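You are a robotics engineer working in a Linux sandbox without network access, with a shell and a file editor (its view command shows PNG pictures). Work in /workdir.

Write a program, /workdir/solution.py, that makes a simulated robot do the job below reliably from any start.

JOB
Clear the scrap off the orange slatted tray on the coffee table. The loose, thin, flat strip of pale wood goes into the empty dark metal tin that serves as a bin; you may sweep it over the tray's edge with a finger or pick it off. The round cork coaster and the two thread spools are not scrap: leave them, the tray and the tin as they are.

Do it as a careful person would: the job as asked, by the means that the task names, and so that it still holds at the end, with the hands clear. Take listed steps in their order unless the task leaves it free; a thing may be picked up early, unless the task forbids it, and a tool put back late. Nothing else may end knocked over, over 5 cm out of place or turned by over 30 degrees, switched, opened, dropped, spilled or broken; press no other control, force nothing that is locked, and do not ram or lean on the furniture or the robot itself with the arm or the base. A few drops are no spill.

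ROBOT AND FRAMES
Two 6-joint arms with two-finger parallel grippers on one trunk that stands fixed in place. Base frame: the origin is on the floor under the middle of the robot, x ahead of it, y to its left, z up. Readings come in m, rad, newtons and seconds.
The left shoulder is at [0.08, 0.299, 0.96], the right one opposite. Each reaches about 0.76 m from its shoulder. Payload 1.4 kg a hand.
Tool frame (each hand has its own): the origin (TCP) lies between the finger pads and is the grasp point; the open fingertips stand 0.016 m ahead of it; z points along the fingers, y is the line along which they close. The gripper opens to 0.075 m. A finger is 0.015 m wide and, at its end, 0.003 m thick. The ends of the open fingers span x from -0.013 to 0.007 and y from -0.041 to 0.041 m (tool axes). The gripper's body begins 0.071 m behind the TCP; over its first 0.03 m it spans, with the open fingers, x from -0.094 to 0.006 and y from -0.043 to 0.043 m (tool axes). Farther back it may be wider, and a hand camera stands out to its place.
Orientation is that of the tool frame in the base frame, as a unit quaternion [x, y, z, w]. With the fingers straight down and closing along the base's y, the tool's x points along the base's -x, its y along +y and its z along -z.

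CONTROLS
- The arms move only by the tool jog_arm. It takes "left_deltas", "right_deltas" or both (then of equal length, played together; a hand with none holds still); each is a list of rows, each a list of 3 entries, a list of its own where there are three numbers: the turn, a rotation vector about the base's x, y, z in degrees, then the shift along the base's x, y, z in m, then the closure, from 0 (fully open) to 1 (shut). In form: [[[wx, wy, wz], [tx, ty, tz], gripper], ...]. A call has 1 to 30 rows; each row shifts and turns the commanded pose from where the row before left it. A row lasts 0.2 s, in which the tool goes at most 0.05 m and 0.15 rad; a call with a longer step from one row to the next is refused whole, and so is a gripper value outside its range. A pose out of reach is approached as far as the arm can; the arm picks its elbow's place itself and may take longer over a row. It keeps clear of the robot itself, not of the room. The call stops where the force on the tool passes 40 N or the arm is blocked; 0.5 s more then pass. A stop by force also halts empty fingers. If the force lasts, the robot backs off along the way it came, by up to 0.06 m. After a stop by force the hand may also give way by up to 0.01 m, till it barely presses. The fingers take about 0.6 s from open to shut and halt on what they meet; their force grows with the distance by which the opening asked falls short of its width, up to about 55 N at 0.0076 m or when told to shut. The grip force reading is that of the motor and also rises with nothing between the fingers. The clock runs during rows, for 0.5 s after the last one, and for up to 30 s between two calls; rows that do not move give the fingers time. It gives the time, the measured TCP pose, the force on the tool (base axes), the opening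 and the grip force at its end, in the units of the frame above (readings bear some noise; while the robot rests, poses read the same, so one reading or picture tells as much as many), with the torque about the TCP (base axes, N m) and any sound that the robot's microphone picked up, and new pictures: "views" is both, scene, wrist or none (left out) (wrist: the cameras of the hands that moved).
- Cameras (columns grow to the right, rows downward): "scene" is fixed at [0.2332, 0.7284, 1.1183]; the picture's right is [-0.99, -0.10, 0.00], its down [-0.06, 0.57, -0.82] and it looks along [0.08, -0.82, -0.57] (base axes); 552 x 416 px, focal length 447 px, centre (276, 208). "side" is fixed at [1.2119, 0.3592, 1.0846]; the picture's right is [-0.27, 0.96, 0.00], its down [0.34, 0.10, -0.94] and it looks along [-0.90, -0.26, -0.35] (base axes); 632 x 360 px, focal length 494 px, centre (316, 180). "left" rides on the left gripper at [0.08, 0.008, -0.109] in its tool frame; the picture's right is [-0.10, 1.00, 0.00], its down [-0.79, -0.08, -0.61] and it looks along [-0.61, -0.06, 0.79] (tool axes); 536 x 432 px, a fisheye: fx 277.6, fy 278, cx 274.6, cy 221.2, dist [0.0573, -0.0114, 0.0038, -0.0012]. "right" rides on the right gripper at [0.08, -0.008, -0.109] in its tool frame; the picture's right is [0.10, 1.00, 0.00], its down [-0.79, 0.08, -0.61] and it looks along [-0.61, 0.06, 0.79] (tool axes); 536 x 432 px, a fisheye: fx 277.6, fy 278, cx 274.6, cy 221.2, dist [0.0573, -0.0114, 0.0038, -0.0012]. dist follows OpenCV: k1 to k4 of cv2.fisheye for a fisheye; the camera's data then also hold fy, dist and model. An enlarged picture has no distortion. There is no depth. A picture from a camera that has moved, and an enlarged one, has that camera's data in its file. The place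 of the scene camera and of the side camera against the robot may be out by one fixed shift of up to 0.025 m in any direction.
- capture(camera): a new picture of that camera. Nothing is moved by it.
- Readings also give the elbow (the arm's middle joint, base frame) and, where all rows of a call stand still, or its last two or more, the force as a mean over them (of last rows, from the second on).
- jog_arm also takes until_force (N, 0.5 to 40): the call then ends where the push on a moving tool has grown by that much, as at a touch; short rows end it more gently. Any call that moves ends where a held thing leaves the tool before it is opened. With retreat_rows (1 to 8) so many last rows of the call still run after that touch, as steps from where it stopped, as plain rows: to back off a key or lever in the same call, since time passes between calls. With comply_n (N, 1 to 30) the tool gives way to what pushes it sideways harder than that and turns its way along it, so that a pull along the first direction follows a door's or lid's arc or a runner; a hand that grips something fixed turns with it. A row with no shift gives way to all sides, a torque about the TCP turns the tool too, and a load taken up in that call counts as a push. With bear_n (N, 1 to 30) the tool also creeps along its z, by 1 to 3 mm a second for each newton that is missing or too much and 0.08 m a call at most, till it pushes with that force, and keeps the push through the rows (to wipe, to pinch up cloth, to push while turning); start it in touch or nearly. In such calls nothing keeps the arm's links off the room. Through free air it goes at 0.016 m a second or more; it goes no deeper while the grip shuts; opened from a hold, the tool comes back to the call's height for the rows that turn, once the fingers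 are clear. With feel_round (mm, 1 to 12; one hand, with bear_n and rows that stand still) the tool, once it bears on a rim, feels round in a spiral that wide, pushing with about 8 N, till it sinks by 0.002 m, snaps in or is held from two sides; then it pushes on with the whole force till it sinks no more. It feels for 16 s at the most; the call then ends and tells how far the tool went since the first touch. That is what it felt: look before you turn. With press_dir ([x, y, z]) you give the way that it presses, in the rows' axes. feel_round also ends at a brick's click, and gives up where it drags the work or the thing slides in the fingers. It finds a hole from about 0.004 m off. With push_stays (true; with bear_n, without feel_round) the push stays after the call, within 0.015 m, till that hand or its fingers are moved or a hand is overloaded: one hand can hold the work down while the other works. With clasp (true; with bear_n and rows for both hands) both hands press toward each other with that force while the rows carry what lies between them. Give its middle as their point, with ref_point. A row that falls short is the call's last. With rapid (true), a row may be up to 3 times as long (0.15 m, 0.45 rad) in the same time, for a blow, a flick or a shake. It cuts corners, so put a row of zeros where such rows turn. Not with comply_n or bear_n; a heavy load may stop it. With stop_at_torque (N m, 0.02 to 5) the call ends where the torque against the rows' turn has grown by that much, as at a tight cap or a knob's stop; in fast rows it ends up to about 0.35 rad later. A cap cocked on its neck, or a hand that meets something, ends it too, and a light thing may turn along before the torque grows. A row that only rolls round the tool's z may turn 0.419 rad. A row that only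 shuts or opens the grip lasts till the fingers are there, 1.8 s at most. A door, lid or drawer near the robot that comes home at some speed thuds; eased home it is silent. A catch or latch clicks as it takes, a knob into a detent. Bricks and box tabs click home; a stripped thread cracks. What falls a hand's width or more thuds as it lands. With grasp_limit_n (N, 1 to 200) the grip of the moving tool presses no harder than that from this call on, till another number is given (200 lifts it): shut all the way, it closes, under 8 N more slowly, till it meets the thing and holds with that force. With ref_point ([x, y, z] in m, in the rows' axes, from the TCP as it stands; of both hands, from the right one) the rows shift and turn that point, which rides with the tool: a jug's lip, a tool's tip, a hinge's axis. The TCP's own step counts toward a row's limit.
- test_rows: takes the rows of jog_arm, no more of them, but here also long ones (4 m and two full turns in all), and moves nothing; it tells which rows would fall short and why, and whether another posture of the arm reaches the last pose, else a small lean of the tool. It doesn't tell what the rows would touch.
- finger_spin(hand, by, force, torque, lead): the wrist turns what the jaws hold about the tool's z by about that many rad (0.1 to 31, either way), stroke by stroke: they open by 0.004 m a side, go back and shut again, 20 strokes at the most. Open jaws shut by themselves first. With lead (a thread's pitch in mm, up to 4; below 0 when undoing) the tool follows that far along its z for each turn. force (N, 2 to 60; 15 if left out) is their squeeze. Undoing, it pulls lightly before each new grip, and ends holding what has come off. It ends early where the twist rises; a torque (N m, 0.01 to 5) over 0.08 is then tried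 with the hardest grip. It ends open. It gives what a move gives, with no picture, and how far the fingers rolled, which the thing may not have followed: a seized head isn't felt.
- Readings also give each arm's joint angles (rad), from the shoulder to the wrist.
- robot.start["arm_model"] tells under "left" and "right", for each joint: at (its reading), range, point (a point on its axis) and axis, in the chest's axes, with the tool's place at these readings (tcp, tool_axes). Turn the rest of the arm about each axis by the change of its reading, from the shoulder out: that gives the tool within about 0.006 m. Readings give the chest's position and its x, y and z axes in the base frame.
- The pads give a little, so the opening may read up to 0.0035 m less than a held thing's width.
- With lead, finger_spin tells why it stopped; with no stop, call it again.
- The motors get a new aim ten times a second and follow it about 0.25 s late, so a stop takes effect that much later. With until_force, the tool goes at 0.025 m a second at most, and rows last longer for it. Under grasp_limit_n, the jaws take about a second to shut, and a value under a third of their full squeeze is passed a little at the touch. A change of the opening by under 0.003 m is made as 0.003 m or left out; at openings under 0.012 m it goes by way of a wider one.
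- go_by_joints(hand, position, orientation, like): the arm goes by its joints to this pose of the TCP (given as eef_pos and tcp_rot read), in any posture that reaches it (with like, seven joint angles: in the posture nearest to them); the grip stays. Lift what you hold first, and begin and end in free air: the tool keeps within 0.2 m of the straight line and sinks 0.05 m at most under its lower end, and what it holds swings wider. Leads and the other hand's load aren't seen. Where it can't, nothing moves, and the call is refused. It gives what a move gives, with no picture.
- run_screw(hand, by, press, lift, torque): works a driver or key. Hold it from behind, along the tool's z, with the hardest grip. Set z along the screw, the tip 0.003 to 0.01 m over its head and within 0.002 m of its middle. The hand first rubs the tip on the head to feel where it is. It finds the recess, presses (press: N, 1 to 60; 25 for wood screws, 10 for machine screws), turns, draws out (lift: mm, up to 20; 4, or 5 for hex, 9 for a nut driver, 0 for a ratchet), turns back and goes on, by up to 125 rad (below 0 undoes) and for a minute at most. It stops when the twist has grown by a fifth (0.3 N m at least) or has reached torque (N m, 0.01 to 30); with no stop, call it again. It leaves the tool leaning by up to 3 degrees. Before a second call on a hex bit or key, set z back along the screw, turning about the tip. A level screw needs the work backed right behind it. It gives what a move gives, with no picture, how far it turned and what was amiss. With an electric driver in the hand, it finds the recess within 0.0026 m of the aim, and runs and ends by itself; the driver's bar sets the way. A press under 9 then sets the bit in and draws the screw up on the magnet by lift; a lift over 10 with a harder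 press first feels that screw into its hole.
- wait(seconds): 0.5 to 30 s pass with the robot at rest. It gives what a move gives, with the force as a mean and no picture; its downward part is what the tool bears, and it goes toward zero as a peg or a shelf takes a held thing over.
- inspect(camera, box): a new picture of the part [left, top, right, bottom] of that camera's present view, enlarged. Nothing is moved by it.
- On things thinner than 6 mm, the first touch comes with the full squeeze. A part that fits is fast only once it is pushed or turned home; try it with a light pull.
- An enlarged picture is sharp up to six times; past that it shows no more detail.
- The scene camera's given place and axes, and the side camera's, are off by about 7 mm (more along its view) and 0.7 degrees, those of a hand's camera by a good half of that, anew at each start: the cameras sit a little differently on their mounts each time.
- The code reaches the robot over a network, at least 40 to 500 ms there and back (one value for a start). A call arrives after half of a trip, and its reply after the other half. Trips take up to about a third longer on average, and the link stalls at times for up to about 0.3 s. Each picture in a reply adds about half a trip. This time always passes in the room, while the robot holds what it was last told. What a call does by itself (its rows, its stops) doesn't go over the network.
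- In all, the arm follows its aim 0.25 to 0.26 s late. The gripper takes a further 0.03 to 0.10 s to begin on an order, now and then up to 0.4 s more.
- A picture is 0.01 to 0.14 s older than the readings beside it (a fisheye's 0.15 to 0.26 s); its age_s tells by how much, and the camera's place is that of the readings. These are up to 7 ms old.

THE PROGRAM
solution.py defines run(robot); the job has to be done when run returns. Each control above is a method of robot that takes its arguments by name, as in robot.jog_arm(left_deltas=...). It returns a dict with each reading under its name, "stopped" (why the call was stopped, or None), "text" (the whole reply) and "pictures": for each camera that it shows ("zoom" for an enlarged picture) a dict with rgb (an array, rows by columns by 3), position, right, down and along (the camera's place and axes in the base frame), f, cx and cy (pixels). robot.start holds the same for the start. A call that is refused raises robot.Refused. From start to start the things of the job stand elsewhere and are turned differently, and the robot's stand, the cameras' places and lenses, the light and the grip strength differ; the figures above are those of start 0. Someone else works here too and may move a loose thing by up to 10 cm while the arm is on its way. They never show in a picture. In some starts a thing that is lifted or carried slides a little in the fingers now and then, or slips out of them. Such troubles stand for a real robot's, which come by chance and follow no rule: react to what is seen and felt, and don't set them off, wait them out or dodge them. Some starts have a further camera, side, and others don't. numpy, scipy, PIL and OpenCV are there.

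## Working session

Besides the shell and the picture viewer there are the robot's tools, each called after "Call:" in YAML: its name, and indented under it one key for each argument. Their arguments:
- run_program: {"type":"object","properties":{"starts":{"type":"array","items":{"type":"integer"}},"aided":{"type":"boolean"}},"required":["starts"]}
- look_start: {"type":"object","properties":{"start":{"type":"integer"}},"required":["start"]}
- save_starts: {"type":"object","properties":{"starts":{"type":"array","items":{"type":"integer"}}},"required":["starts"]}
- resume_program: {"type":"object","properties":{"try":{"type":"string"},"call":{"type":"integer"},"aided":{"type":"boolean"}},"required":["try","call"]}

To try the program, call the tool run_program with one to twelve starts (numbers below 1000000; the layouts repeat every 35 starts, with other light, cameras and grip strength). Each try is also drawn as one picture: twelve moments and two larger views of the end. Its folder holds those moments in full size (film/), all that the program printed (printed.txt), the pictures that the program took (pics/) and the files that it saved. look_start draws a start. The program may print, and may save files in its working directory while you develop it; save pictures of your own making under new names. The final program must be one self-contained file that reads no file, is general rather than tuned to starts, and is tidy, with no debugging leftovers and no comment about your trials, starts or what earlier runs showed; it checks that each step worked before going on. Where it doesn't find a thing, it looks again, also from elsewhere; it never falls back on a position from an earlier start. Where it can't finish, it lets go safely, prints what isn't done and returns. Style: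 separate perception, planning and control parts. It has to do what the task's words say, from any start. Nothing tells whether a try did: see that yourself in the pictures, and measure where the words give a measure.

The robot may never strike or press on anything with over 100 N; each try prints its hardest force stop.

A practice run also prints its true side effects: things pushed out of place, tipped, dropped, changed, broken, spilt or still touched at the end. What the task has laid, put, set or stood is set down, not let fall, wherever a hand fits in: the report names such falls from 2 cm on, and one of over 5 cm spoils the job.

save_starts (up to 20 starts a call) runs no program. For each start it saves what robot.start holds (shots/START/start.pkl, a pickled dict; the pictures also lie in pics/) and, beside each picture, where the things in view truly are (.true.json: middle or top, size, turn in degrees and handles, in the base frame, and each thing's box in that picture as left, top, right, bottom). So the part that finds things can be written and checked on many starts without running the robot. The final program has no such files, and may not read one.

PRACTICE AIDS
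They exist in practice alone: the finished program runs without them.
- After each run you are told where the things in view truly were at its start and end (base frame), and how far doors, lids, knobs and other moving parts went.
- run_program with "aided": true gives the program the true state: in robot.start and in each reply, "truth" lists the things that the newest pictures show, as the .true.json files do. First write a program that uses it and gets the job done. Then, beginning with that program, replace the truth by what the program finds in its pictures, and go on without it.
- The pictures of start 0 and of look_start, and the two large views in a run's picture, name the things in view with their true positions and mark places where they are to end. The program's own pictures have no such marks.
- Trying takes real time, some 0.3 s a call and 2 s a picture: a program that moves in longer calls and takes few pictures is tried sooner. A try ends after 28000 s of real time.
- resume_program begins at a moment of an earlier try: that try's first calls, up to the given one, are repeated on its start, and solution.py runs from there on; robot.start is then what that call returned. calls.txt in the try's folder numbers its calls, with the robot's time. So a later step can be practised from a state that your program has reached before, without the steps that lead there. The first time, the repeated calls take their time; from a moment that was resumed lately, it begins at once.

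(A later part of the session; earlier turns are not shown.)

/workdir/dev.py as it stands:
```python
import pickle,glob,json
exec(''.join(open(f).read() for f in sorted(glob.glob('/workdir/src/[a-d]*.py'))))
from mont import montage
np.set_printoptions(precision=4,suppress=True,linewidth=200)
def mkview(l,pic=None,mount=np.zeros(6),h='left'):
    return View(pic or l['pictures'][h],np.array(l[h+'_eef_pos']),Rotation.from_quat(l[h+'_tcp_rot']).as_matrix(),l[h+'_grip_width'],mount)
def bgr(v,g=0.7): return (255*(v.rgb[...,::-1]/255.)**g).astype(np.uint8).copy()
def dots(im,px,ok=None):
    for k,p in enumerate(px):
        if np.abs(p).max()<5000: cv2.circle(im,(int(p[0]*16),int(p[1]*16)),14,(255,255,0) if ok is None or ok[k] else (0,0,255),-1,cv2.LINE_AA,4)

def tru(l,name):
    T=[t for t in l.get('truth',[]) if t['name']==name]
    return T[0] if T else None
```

Call:
run_program:
  starts: [36,37,39,40,41,42,43,44,46,47,48,52]
  aided: true

```text
start 36: the program ran to its end; ended at 59 s after 33 calls; force stops 0; side effects: plant tag was dropped, not set down; picture: runs/011_start36/film.png
truly, at the start (base frame, m): plant label middle [0.338, -0.107, 0.675], turned 86.0 degrees; loaf tin middle [0.366, 0.144, 0.515], turned 94.0 degrees; thread spool middle [0.432, -0.15, 0.703], turned 90.0 degrees; thread spool middle [0.27, -0.16, 0.696], turned 90.0 degrees; cork coaster middle [0.395, -0.142, 0.677], turned 90.0 degrees; slatted sofa arm tray middle [0.35, -0.14, 0.577], turned -180.0 degrees
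truly, at the end (base frame, m): plant label middle [0.365, 0.107, 0.485], turned -67.0 degrees; loaf tin middle [0.366, 0.144, 0.515], turned 94.0 degrees; thread spool middle [0.432, -0.15, 0.703], turned 90.0 degrees; cork coaster middle [0.395, -0.143, 0.677], turned 90.0 degrees; thread spool middle [0.27, -0.16, 0.696], turned 90.0 degrees; slatted sofa arm tray middle [0.35, -0.14, 0.577], turned -180.0 degrees
INJECTED drop (3, 0.15) [0.3328, -0.0325, 0.8002] [{'name': 'plant label', 'centre': [0.365, 0.107, 0.485], 'size': [0.11, 0.018, 0.003], 'yaw': -67.0, 'tilt': 180, 'foot_top_z': [0.484, 0.487]}]
Trying again: the strip slipped out of the fingers
Done: the strip lies in the tin.

start 37: the program ran to its end; ended at 163 s after 91 calls; force stops 0; side effects: none; picture: runs/011_start37/film.png
truly, at the start (base frame, m): plant label middle [0.438, -0.157, 0.675], turned 86.0 degrees; loaf tin middle [0.494, 0.076, 0.515], turned -154.0 degrees; thread spool middle [0.37, -0.21, 0.696], turned 90.0 degrees; cork coaster middle [0.495, -0.192, 0.677], turned 90.0 degrees; thread spool middle [0.532, -0.2, 0.703], turned 90.0 degrees; slatted sofa arm tray middle [0.45, -0.19, 0.577], turned -180.0 degrees
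truly, at the end (base frame, m): plant label middle [0.478, 0.076, 0.485], turned -152.0 degrees; loaf tin middle [0.494, 0.076, 0.515], turned -154.0 degrees; thread spool middle [0.37, -0.21, 0.696], turned 90.0 degrees; cork coaster middle [0.495, -0.193, 0.677], turned 90.0 degrees; thread spool middle [0.532, -0.2, 0.703], turned 90.0 degrees; slatted sofa arm tray middle [0.45, -0.19, 0.577], turned 180.0 degrees
INJECTED drop (2, 1.0) [0.4323, -0.1215, 0.7786] [{'name': 'plant label', 'centre': [0.434, -0.152, 0.675], 'size': [0.11, 0.018, 0.003], 'yaw': 86.0, 'tilt': 2, 'foot_top_z': [0.672, 0.679]}]
Trying again: the strip slipped out of the fingers
Done: the strip lies in the tin.

start 39: the program ran to its end; ended at 165 s after 89 calls; force stops 0; side effects: none; picture: runs/011_start39/film.png
truly, at the start (base frame, m): plant label middle [0.388, -0.107, 0.675], turned 86.0 degrees; loaf tin middle [0.349, 0.155, 0.515], turned -52.0 degrees; thread spool middle [0.32, -0.16, 0.696], turned 90.0 degrees; thread spool middle [0.482, -0.15, 0.703], turned 90.0 degrees; cork coaster middle [0.445, -0.142, 0.677], turned 90.0 degrees; slatted sofa arm tray middle [0.4, -0.14, 0.577], turned -180.0 degrees; coffee table middle [0.4, -0.055, 0.242], turned 87.0 degrees
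truly, at the end (base frame, m): plant label middle [0.333, 0.172, 0.485], turned 127.0 degrees; loaf tin middle [0.349, 0.155, 0.515], turned -52.0 degrees; thread spool middle [0.32, -0.16, 0.696], turned 90.0 degrees; thread spool middle [0.482, -0.15, 0.703], turned 90.0 degrees; cork coaster middle [0.445, -0.143, 0.677], turned 90.0 degrees; slatted sofa arm tray middle [0.4, -0.14, 0.577], turned 180.0 degrees
INJECTED drop (2, 1.0) [0.385, -0.086, 0.7851] [{'name': 'plant label', 'centre': [0.387, -0.103, 0.675], 'size': [0.11, 0.018, 0.003], 'yaw': 87.0, 'tilt': 2, 'foot_top_z': [0.672, 0.679]}]
Trying again: the strip slipped out of the fingers
Done: the strip lies in the tin.

start 40: the program ran to its end; ended at 182 s after 90 calls; force stops 0; side effects: none; picture: runs/011_start40/film.png
truly, at the start (base frame, m): plant label middle [0.388, -0.107, 0.675], turned 86.0 degrees; loaf tin middle [0.29, 0.147, 0.515], turned -112.0 degrees; thread spool middle [0.482, -0.15, 0.703], turned 90.0 degrees; thread spool middle [0.32, -0.16, 0.696], turned 90.0 degrees; cork coaster middle [0.445, -0.142, 0.677], turned 90.0 degrees; slatted sofa arm tray middle [0.4, -0.14, 0.577], turned -180.0 degrees
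truly, at the end (base frame, m): plant label middle [0.29, 0.159, 0.485], turned 65.0 degrees; loaf tin middle [0.29, 0.147, 0.515], turned -112.0 degrees; thread spool middle [0.32, -0.16, 0.696], turned 90.0 degrees; thread spool middle [0.482, -0.15, 0.703], turned 90.0 degrees; cork coaster middle [0.445, -0.143, 0.677], turned 90.0 degrees; slatted sofa arm tray middle [0.4, -0.14, 0.577], turned 180.0 degrees
INJECTED drop (2, 0.5) [0.3845, -0.0803, 0.748] [{'name': 'plant label', 'centre': [0.387, -0.107, 0.675], 'size': [0.11, 0.018, 0.003], 'yaw': 83.0, 'tilt': 2, 'foot_top_z': [0.672, 0.679]}]
Trying again: the strip slipped out of the fingers
Done: the strip lies in the tin.

start 41: the program ran to its end; ended at 154 s after 88 calls; force stops 0; side effects: none; picture: runs/011_start41/film.png
truly, at the start (base frame, m): plant label middle [0.338, -0.107, 0.675], turned 86.0 degrees; loaf tin middle [0.293, 0.147, 0.515], turned 150.0 degrees; thread spool middle [0.432, -0.15, 0.703], turned 90.0 degrees; cork coaster middle [0.395, -0.142, 0.677], turned 90.0 degrees; thread spool middle [0.27, -0.16, 0.696], turned 90.0 degrees; slatted sofa arm tray middle [0.35, -0.14, 0.577], turned -180.0 degrees; coffee table middle [0.35, -0.055, 0.242], turned 87.0 degrees
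truly, at the end (base frame, m): plant label middle [0.275, 0.158, 0.485], turned -30.0 degrees; loaf tin middle [0.293, 0.147, 0.515], turned 150.0 degrees; thread spool middle [0.432, -0.15, 0.703], turned 90.0 degrees; cork coaster middle [0.395, -0.143, 0.677], turned 90.0 degrees; thread spool middle [0.27, -0.16, 0.696], turned 90.0 degrees; slatted sofa arm tray middle [0.35, -0.14, 0.577], turned -180.0 degrees
INJECTED drop (3, 0.5) [0.312, 0.06, 0.6877] [{'name': 'plant label', 'centre': [0.359, 0.067, 0.551], 'size': [0.11, 0.018, 0.003], 'yaw': 41.0, 'tilt': 0, 'foot_top_z': [0.55, 0.553]}]
Trying again: the strip slipped out of the fingers
Done: the strip lies in the tin.

start 42: the program ran to its end; ended at 57 s after 31 calls; force stops 0; side effects: plant tag was dropped, not set down; picture: runs/011_start42/film.png
truly, at the start (base frame, m): plant label middle [0.338, -0.107, 0.675], turned 86.0 degrees; loaf tin middle [0.306, 0.105, 0.515], turned 179.0 degrees; thread spool middle [0.432, -0.15, 0.703], turned 90.0 degrees; cork coaster middle [0.395, -0.142, 0.677], turned 90.0 degrees; thread spool middle [0.27, -0.16, 0.696], turned 90.0 degrees; slatted sofa arm tray middle [0.35, -0.14, 0.577], turned -180.0 degrees
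truly, at the end (base frame, m): plant label middle [0.312, 0.082, 0.485], turned 8.0 degrees; loaf tin middle [0.306, 0.105, 0.515], turned 179.0 degrees; thread spool middle [0.432, -0.15, 0.703], turned 90.0 degrees; cork coaster middle [0.395, -0.143, 0.677], turned 90.0 degrees; thread spool middle [0.27, -0.16, 0.696], turned 90.0 degrees; slatted sofa arm tray middle [0.35, -0.14, 0.577], turned -180.0 degrees
INJECTED drop (3, 0.35) [0.3245, 0.005, 0.762] [{'name': 'plant label', 'centre': [0.312, 0.082, 0.485], 'size': [0.11, 0.018, 0.003], 'yaw': 8.0, 'tilt': 180, 'foot_top_z': [0.484, 0.487]}]
Trying again: the strip slipped out of the fingers
Done: the strip lies in the tin.

start 43: the program ran to its end; ended at 70 s after 46 calls; force stops 0; side effects: none; picture: runs/011_start43/film.png
truly, at the start (base frame, m): plant label middle [0.338, -0.107, 0.675], turned 86.0 degrees; loaf tin middle [0.458, 0.132, 0.515], turned 8.0 degrees; thread spool middle [0.432, -0.15, 0.703], turned 90.0 degrees; cork coaster middle [0.395, -0.142, 0.677], turned 90.0 degrees; thread spool middle [0.27, -0.16, 0.696], turned 90.0 degrees; slatted sofa arm tray middle [0.35, -0.14, 0.577], turned -180.0 degrees
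truly, at the end (base frame, m): plant label middle [0.336, -0.107, 0.675], turned 86.0 degrees; loaf tin middle [0.458, 0.132, 0.515], turned 8.0 degrees; cork coaster middle [0.396, -0.143, 0.677], turned 90.0 degrees; thread spool middle [0.27, -0.16, 0.696], turned 90.0 degrees; thread spool middle [0.432, -0.15, 0.703], turned 90.0 degrees; slatted sofa arm tray middle [0.35, -0.14, 0.577], turned 180.0 degrees; coffee table middle [0.35, -0.055, 0.242], turned 87.0 degrees
Not done: the strip is not known to lie in the tin; the rows must be a list of 1 to 30 entries

start 44: the program ran to its end; ended at 143 s after 86 calls; force stops 0; side effects: none; picture: runs/011_start44/film.png
truly, at the start (base frame, m): plant label middle [0.338, -0.107, 0.675], turned 86.0 degrees; loaf tin middle [0.273, 0.164, 0.515], turned -31.0 degrees; thread spool middle [0.432, -0.15, 0.703], turned 90.0 degrees; cork coaster middle [0.395, -0.142, 0.677], turned 90.0 degrees; thread spool middle [0.27, -0.16, 0.696], turned 90.0 degrees; slatted sofa arm tray middle [0.35, -0.14, 0.577], turned -180.0 degrees
truly, at the end (base frame, m): plant label middle [0.251, 0.177, 0.485], turned 148.0 degrees; loaf tin middle [0.273, 0.164, 0.515], turned -31.0 degrees; thread spool middle [0.27, -0.16, 0.696], turned 90.0 degrees; thread spool middle [0.432, -0.15, 0.703], turned 90.0 degrees; cork coaster middle [0.395, -0.143, 0.677], turned 90.0 degrees; slatted sofa arm tray middle [0.35, -0.14, 0.577], turned 180.0 degrees
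INJECTED drop (1, 1.0) [0.3309, -0.0779, 0.7111] [{'name': 'plant label', 'centre': [0.331, -0.101, 0.675], 'size': [0.11, 0.018, 0.003], 'yaw': 86.0, 'tilt': 2, 'foot_top_z': [0.672, 0.679]}]
Trying again: the strip slipped out of the fingers
Done: the strip lies in the tin.

start 46: the program ran to its end; ended at 78 s after 37 calls; force stops 0; side effects: none; picture: runs/011_start46/film.png
truly, at the start (base frame, m): plant label middle [0.388, -0.057, 0.675], turned 86.0 degrees; loaf tin middle [0.458, 0.198, 0.515], turned -112.0 degrees; thread spool middle [0.32, -0.11, 0.696], turned 90.0 degrees; thread spool middle [0.482, -0.1, 0.703], turned 90.0 degrees; cork coaster middle [0.445, -0.092, 0.677], turned 90.0 degrees; slatted sofa arm tray middle [0.4, -0.09, 0.577], turned -180.0 degrees
truly, at the end (base frame, m): plant label middle [0.464, 0.233, 0.485], turned 74.0 degrees; loaf tin middle [0.458, 0.198, 0.515], turned -112.0 degrees; thread spool middle [0.32, -0.11, 0.696], turned 90.0 degrees; thread spool middle [0.482, -0.1, 0.703], turned 90.0 degrees; cork coaster middle [0.445, -0.093, 0.677], turned 90.0 degrees
INJECTED drop (3, 0.35) [0.4171, 0.0577, 0.7769] [{'name': 'plant label', 'centre': [0.464, 0.233, 0.485], 'size': [0.11, 0.018, 0.003], 'yaw': 74.0, 'tilt': 180, 'foot_top_z': [0.484, 0.487]}]
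Trying again: the strip slipped out of the fingers
Done: the strip lies in the tin.

start 47: the program ran to its end; ended at 169 s after 71 calls; force stops 0; side effects: plant tag was dropped, not set down; picture: runs/011_start47/film.png
truly, at the start (base frame, m): plant label middle [0.388, -0.107, 0.675], turned 86.0 degrees; loaf tin middle [0.327, 0.146, 0.515], turned -2.0 degrees; thread spool middle [0.32, -0.16, 0.696], turned 90.0 degrees; cork coaster middle [0.445, -0.142, 0.677], turned 90.0 degrees; thread spool middle [0.482, -0.15, 0.703], turned 90.0 degrees; slatted sofa arm tray middle [0.4, -0.14, 0.577], turned -180.0 degrees; coffee table middle [0.4, -0.055, 0.242], turned 87.0 degrees
truly, at the end (base frame, m): plant label middle [0.397, 0.022, 0.481], turned 20.0 degrees; loaf tin middle [0.327, 0.146, 0.515], turned -2.0 degrees; thread spool middle [0.482, -0.15, 0.703], turned 90.0 degrees; cork coaster middle [0.445, -0.143, 0.677], turned 90.0 degrees; thread spool middle [0.32, -0.16, 0.696], turned 90.0 degrees; slatted sofa arm tray middle [0.4, -0.14, 0.577], turned -180.0 degrees
INJECTED drop (3, 0.35) [0.3686, 0.0049, 0.7841] [{'name': 'plant label', 'centre': [0.397, 0.022, 0.481], 'size': [0.11, 0.018, 0.003], 'yaw': 20.0, 'tilt': 180, 'foot_top_z': [0.48, 0.483]}]
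Trying again: the strip slipped out of the fingers
Trying again: the strip lies where the hand cannot take it
Trying again: the strip lies where the hand cannot take it
Trying again: the strip lies where the hand cannot take it
Trying again: the strip lies where the hand cannot take it
Trying again: the strip lies where the hand cannot take it
Trying again: the strip lies where the hand cannot take it
Trying again: the strip lies where the hand cannot take it
Not done: the strip is not known to lie in the tin; too many attempts have failed

start 48: the program ran to its end; ended at 82 s after 45 calls; force stops 0; side effects: none; picture: runs/011_start48/film.png
truly, at the start (base frame, m): plant label middle [0.438, -0.057, 0.675], turned 86.0 degrees; loaf tin middle [0.424, 0.196, 0.515], turned 133.0 degrees; thread spool middle [0.37, -0.11, 0.696], turned 90.0 degrees; cork coaster middle [0.495, -0.092, 0.677], turned 90.0 degrees; thread spool middle [0.532, -0.1, 0.703], turned 90.0 degrees; slatted sofa arm tray middle [0.45, -0.09, 0.577], turned -180.0 degrees; coffee table middle [0.45, -0.005, 0.242], turned 87.0 degrees
truly, at the end (base frame, m): plant label middle [0.468, 0.172, 0.485], turned 117.0 degrees; loaf tin middle [0.424, 0.196, 0.515], turned 133.0 degrees; thread spool middle [0.37, -0.11, 0.696], turned 90.0 degrees
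INJECTED drop (3, 0.65) [0.4021, 0.1529, 0.6802] [{'name': 'plant label', 'centre': [0.468, 0.172, 0.485], 'size': [0.11, 0.018, 0.003], 'yaw': 117.0, 'tilt': 180, 'foot_top_z': [0.484, 0.487]}]
Trying again: the strip slipped out of the fingers
Trying again: the strip lies where the hand cannot take it
Done: the strip lies in the tin.

start 52: the program ran to its end; ended at 197 s after 119 calls; force stops 0; side effects: none; picture: runs/011_start52/film.png
truly, at the start (base frame, m): plant label middle [0.438, -0.107, 0.675], turned 86.0 degrees; loaf tin middle [0.488, 0.193, 0.515], turned 2.0 degrees; thread spool middle [0.37, -0.16, 0.696], turned 90.0 degrees; cork coaster middle [0.495, -0.142, 0.677], turned 90.0 degrees; thread spool middle [0.532, -0.15, 0.703], turned 90.0 degrees; slatted sofa arm tray middle [0.45, -0.14, 0.577], turned -180.0 degrees
truly, at the end (base frame, m): plant label middle [0.476, 0.195, 0.485], turned -180.0 degrees; loaf tin middle [0.488, 0.193, 0.515], turned 2.0 degrees; thread spool middle [0.37, -0.16, 0.696], turned 90.0 degrees; thread spool middle [0.532, -0.15, 0.703], turned 90.0 degrees; cork coaster middle [0.495, -0.143, 0.677], turned 90.0 degrees
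INJECTED drop (2, 0.5) [0.4397, -0.0761, 0.7506] [{'name': 'plant label', 'centre': [0.436, -0.08, 0.673], 'size': [0.11, 0.018, 0.003], 'yaw': 89.0, 'tilt': 11, 'foot_top_z': [0.661, 0.685]}]
Trying again: the strip slipped out of the fingers
Trying again: the fingers did not come to rest over the strip
Done: the strip lies in the tin.
```

```bash
cd /workdir; python lv.py 011_start48 44 200 | grep -v route | cut -c1-150; cp v/a.png v/b.png; python lv.py 011_start41 44 200 | grep -v route | cut -c1-150 | head -60
```

```text
44 jog 8 [ 0.  0. 30.] -> [0.436 -0.030 0.683 | -93 11 -0] w 0.0174 F [2.74, -2.64, -2.46] 
45 jog 8 [ 2.  -0.7 79. ] -> [0.437 -0.029 0.761 | -93 11 -0] w 0.0171 F [2.54, -2.66, -2.28] 
46     placing {'place': array([ 0.052, -0.001, -0.066]), 'angles': array([179.339,   1.462,   0.493])}
48 jog 20 [ -39.6  182.2 -109.1] -> [0.403 0.151 0.664 | -58 7 0] w 0.0 F [-0.49, 0.02, 1.79] 
49 jog 3 [0. 0. 0.] -> [0.403 0.151 0.664 | -58 7 0] w 0.0381 F [-0.71, -0.02, 1.91] 
50 jog 3 [0. 0. 0.] -> [0.403 0.151 0.664 | -58 7 0] w 0.075 F [-0.63, -0.28, 1.77] 
52 jog 11 [ 18.  -90.7 195.6] -> [0.417 0.063 0.849 | -89 7 -1] w 0.075 F [-2.35, 1.74, -1.41] 
53 jog 3 [ 2.4 -2.9 10.5] -> [0.419 0.060 0.858 | -90 8 -0] w 0.075 F [-0.03, 0.08, -1.89] 
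55     find_tin None
56     find_tin [0.409 0.186 0.557] 134.9
57     find_tray [ 0.45  -0.107  0.674] 1.8
58     find_strip None
60 jog 8 [-89.5 -41.1   1.6] -> [0.332 0.019 0.863 | -91 5 -0] w 0.075 F [4.69, -4.22, -0.28] 
62     find_tin [0.128 0.022 0.463] 88.1
63     find_tray [ 0.509 -0.119  0.59 ] 0.7
64     find_strip [ 0.305 -0.275  0.579] 3.6
65 jog 3 [0. 0. 0.] -> [0.332 0.019 0.863 | -91 5 0] w 0.0392 F [1.83, -1.51, -0.39] 
66     grip None
67 jog 3 [0. 0. 0.] -> [0.332 0.019 0.863 | -91 5 0] w 0.0392 F [1.84, -1.96, -0.59] 
68 jog 3 [0. 0. 0.] -> [0.332 0.019 0.863 | -91 5 0] w 0.075 F [2.2, -2.2, -0.35] 
70 jog 5 [-1.8  1.4 -3.4] -> [0.330 0.020 0.862 | -90 5 -0] w 0.075 F [3.88, -3.85, 0.53] 
72     find_tin None
73     find_tin None
75 jog 14 [ 90.4 278.4  38.3] -> [0.420 0.299 0.904 | -90 0 1] w 0.075 F [-5.43, 0.54, -1.15] 
77     find_tin [0.43  0.187 0.552] 134.9
78     find_tray [ 0.467 -0.1    0.676] 1.2
79     find_strip [0.475 0.16  0.483] 119.2
44 jog 8 [ 0.  0. 30.] -> [0.328 -0.085 0.694 | -93 4 -0] w 0.0175 F [3.98, -6.67, -3.19] 
45 jog 7 [ 4.9 -2.  72.7] -> [0.331 -0.086 0.763 | -92 4 -0] w 0.0175 F [-0.31, -0.42, -2.26] 
46     placing {'place': array([ 0.046,  0.   , -0.066]), 'angles': array([179.492,   2.447,  -0.02 ])}
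48 jog 22 [ -25.   151.3 -105.1] -> [0.314 0.055 0.673 | -60 19 -4] w 0.0 F [-0.04, -0.09, 1.5] 
49 jog 3 [0. 0. 0.] -> [0.313 0.055 0.673 | -60 19 -4] w 0.038 F [-1.63, 1.03, 2.11] 
50 jog 3 [0. 0. 0.] -> [0.313 0.055 0.672 | -60 19 -5] w 0.0749 F [-1.18, 0.36, 1.71] 
52 jog 14 [108.5   1.9 188.4] -> [0.417 0.060 0.859 | -90 8 0] w 0.0749 F [-5.43, 2.88, -0.78] 
54     find_tin None
55     find_tin [0.29  0.113 0.545] 151.9
56     find_tray [ 0.358 -0.171  0.683] 2.1
57     find_strip [0.36  0.038 0.561] 44.3
58 jog 3 [0. 0. 0.] -> [0.416 0.061 0.859 | -90 8 -0] w 0.0393 F [-3.59, 2.07, -0.3] 
59     grip {'place': array([-0.031,  0.   ,  0.   ]), 'angles': array([0., 0., 0.])}
61 jog 30 [ -78.7  -47.1 -213.4] -> [0.344 0.018 0.648 | 44 0 -1] w 0.0393 F [-0.5, 0.1, 2.0] 
62 jog 2 [0. 0. 0.] -> [0.344 0.019 0.648 | 44 0 -1] w 0.0393 F [0.91, 0.25, 1.5] 
64     follow_strip [0.352 0.048 0.558] 43.3
65     grip {'place': array([-0.032,  0.   ,  0.   ]), 'angles': array([0.   , 0.013, 0.   ])}
66 jog 4 [-15.    7.7  -2.2] -> [0.323 0.029 0.638 | 44 -0 1] w 0.0393 F [3.23, -2.18, -2.65] 
67 jog 3 [ 5.  -2.8  8.5] -> [0.326 0.027 0.643 | 43 -0 0] w 0.0393 F [1.85, -1.64, -3.87] 
68 jog 5 [  2.   -0.7 -32.1] -> [0.330 0.024 0.621 | 44 0 -1] w 0.0393 F [-3.13, 2.58, 3.3] 
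70     follow_strip [0.351 0.05  0.558] 43.3
71 jog 5 [ -2.4   3.7 -29.3] -> [0.328 0.026 0.593 | 43 -0 -0] w 0.0393 F [-3.33, 2.62, 3.68] 
73     follow_strip [0.352 0.053 0.554] 43.2
74 jog 4 [  0.5   5.2 -18.6] -> [0.328 0.029 0.574 | 43 -0 0] w 0.0393 F [-3.16, 1.79, 3.29] 
76     follow_strip [0.353 0.055 0.553] 43.5
77 jog 1 [ 0.  0. -3.] -> [0.328 0.030 0.570 | 43 -0 0] w 0.0393 F [-2.1, -0.1, 2.4] 
78 jog 1 [ 0.  0. -3.] -> [0.328 0.030 0.568 | 43 -0 0] w 0.0393 F [-0.5, -0.8, 0.8] 
79 jog 1 [ 0.  0. -3.] -> [0.328 0.030 0.565 | 43 -0 0] w 0.0393 F [-2.7, 1.3, 3.6] 
80 jog 1 [ 0.  0. -3.] -> [0.329 0.031 0.562 | 43 -0 0] w 0.0393 F [-2.7, 0.7, 2.1] 
81 jog 1 [ 0.  0. -3.] -> [0.330 0.030 0.558 | 43 -0 0] w 0.0393 F [-0.9, 1.0, 3.5] 
82 jog 1 [ 0.  0. -3.] -> [0.329 0.031 0.555 | 43 -0 0] w 0.0393 F [-2.3, 1.1, 2.9] 
83 jog 1 [ 0.  0. -3.] -> [0.330 0.030 0.553 | 43 -0 0] w 0.0393 F [-2.5, 0.8, 4.2] 
84 jog 1 [ 0.  0. -3.] -> [0.330 0.030 0.552 | 43 -0 0] w 0.0393 F [-4.9, 2.4, 7.5] 
85 jog 1 [ 0.  0. -3.] -> [0.330 0.030 0.551 | 43 -0 1] w 0.0393 F [-2.7, 1.5, 5.7] 
86 jog 1 [ 0.  0. -3.] -> [0.330 0.030 0.551 | 43 -0 1] w 0.0393 F [-2.9, 2.3, 9.2] 
87 jog 1 [ 0.  0. -3.] -> [0.330 0.030 0.551 | 43 -0 1] w 0.0393 F [-4.4, 1.7, 9.9] 
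88 jog 1 [0. 0. 5.] -> [0.330 0.030 0.551 | 43 -0 1] w 0.0393 F [-1.7, -0.1, 5.7] 
89 jog 4 [0. 0. 0.] -> [0.325 0.033 0.551 | 42 -1 2] w 0.0172 F [-0.49, 0.81, 6.42] 
90 jog 8 [ 0.  0. 30.] -> [0.326 0.033 0.567 | 43 -1 1] w 0.0172 F [2.77, -1.92, -4.14] 
91 jog 7 [ 3.   0.3 73.3] -> [0.330 0.032 0.640 | 43 0 0] w 0.0172 F [2.04, -1.33, -3.35] 
92     placing {'place': array([ 0.052, -0.001, -0.066]), 'angles': array([179.397,   1.845,   0.441])}
94 jog 25 [-85.8 106.1 -59.5] -> [0.250 0.137 0.585 | -28 3 0] w 0.0172 F [0.03, -1.24, 1.21] 
96     find_tin [0.286 0.132 0.546] 151.9
97     placing {'place': array([ 0.052, -0.001, -0.066]), 'angles': array([179.342,   1.434,   0.36 ])}
99 jog 5 [-9.5 19.5 -4.5] -> [0.241 0.155 0.583 | -29 2 0] w 0.0172 F [-0.02, -0.82, 2.17] 
101     find_tin [0.286 0.133 0.547] 152.1
102 jog 6 [  0.2   2.6 -24.1] -> [0.239 0.159 0.559 | -29 1 0] w 0.0172 F [-0.53, -0.11, 3.36] 
104     find_tin [0.286 0.134 0.547] 152.2
105 jog 6 [  1.9   0.1 -24.2] -> [0.240 0.160 0.535 | -28 1 0] w 0.0172 F [-0.65, 0.26, 3.28] 
107     find_tin [0.286 0.134 0.547] 152.3
108 jog 6 [  0.4  -1.  -25. ] -> [0.242 0.157 0.511 | -28 1 0] w 0.0172 F [-0.08, 0.43, 3.24] 
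109 jog 4 [ -1.4   1.8 -11.8] -> [0.241 0.158 0.498 | -28 1 0] w 0.0172 F [-0.34, -0.11, 3.44] 
110 jog 1 [ 0.  0. -3.] -> [0.241 0.160 0.494 | -28 1 0] w 0.0172 F [-0.9, -0.1, 1.5] 
111 jog 1 [ 0.  0. -3.] -> [0.242 0.158 0.491 | -28 1 0] w 0.0172 F [-1.0, -0.8, 4.1] 
112 jog 1 [ 0.  0. -3.] -> [0.241 0.158 0.489 | -28 1 0] w 0.0172 F [-0.1, 1.2, 2.3] 
113 jog 1 [ 0.  0. -3.] -> [0.241 0.158 0.485 | -28 1 0] w 0.0172 F [0.0, -0.7, 1.8] 
114 jog 1 [ 0.  0. -3.] -> [0.242 0.158 0.483 | -28 1 0] w 0.0172 F [-1.3, 0.7, 5.4] 
115 jog 1 [ 0.  0. -3.] -> [0.242 0.158 0.483 | -28 1 0] w 0.0172 F [-0.5, -0.1, 8.3] 
116 jog 1 [ 0.  0. -3.] -> [0.242 0.158 0.483 | -28 1 0] w 0.0172 F [-0.4, 0.3, 10.3] 
117 jog 1 [0. 0. 5.] -> [0.242 0.158 0.483 | -28 1 0] w 0.0172 F [1.0, -1.1, 3.9] 
```

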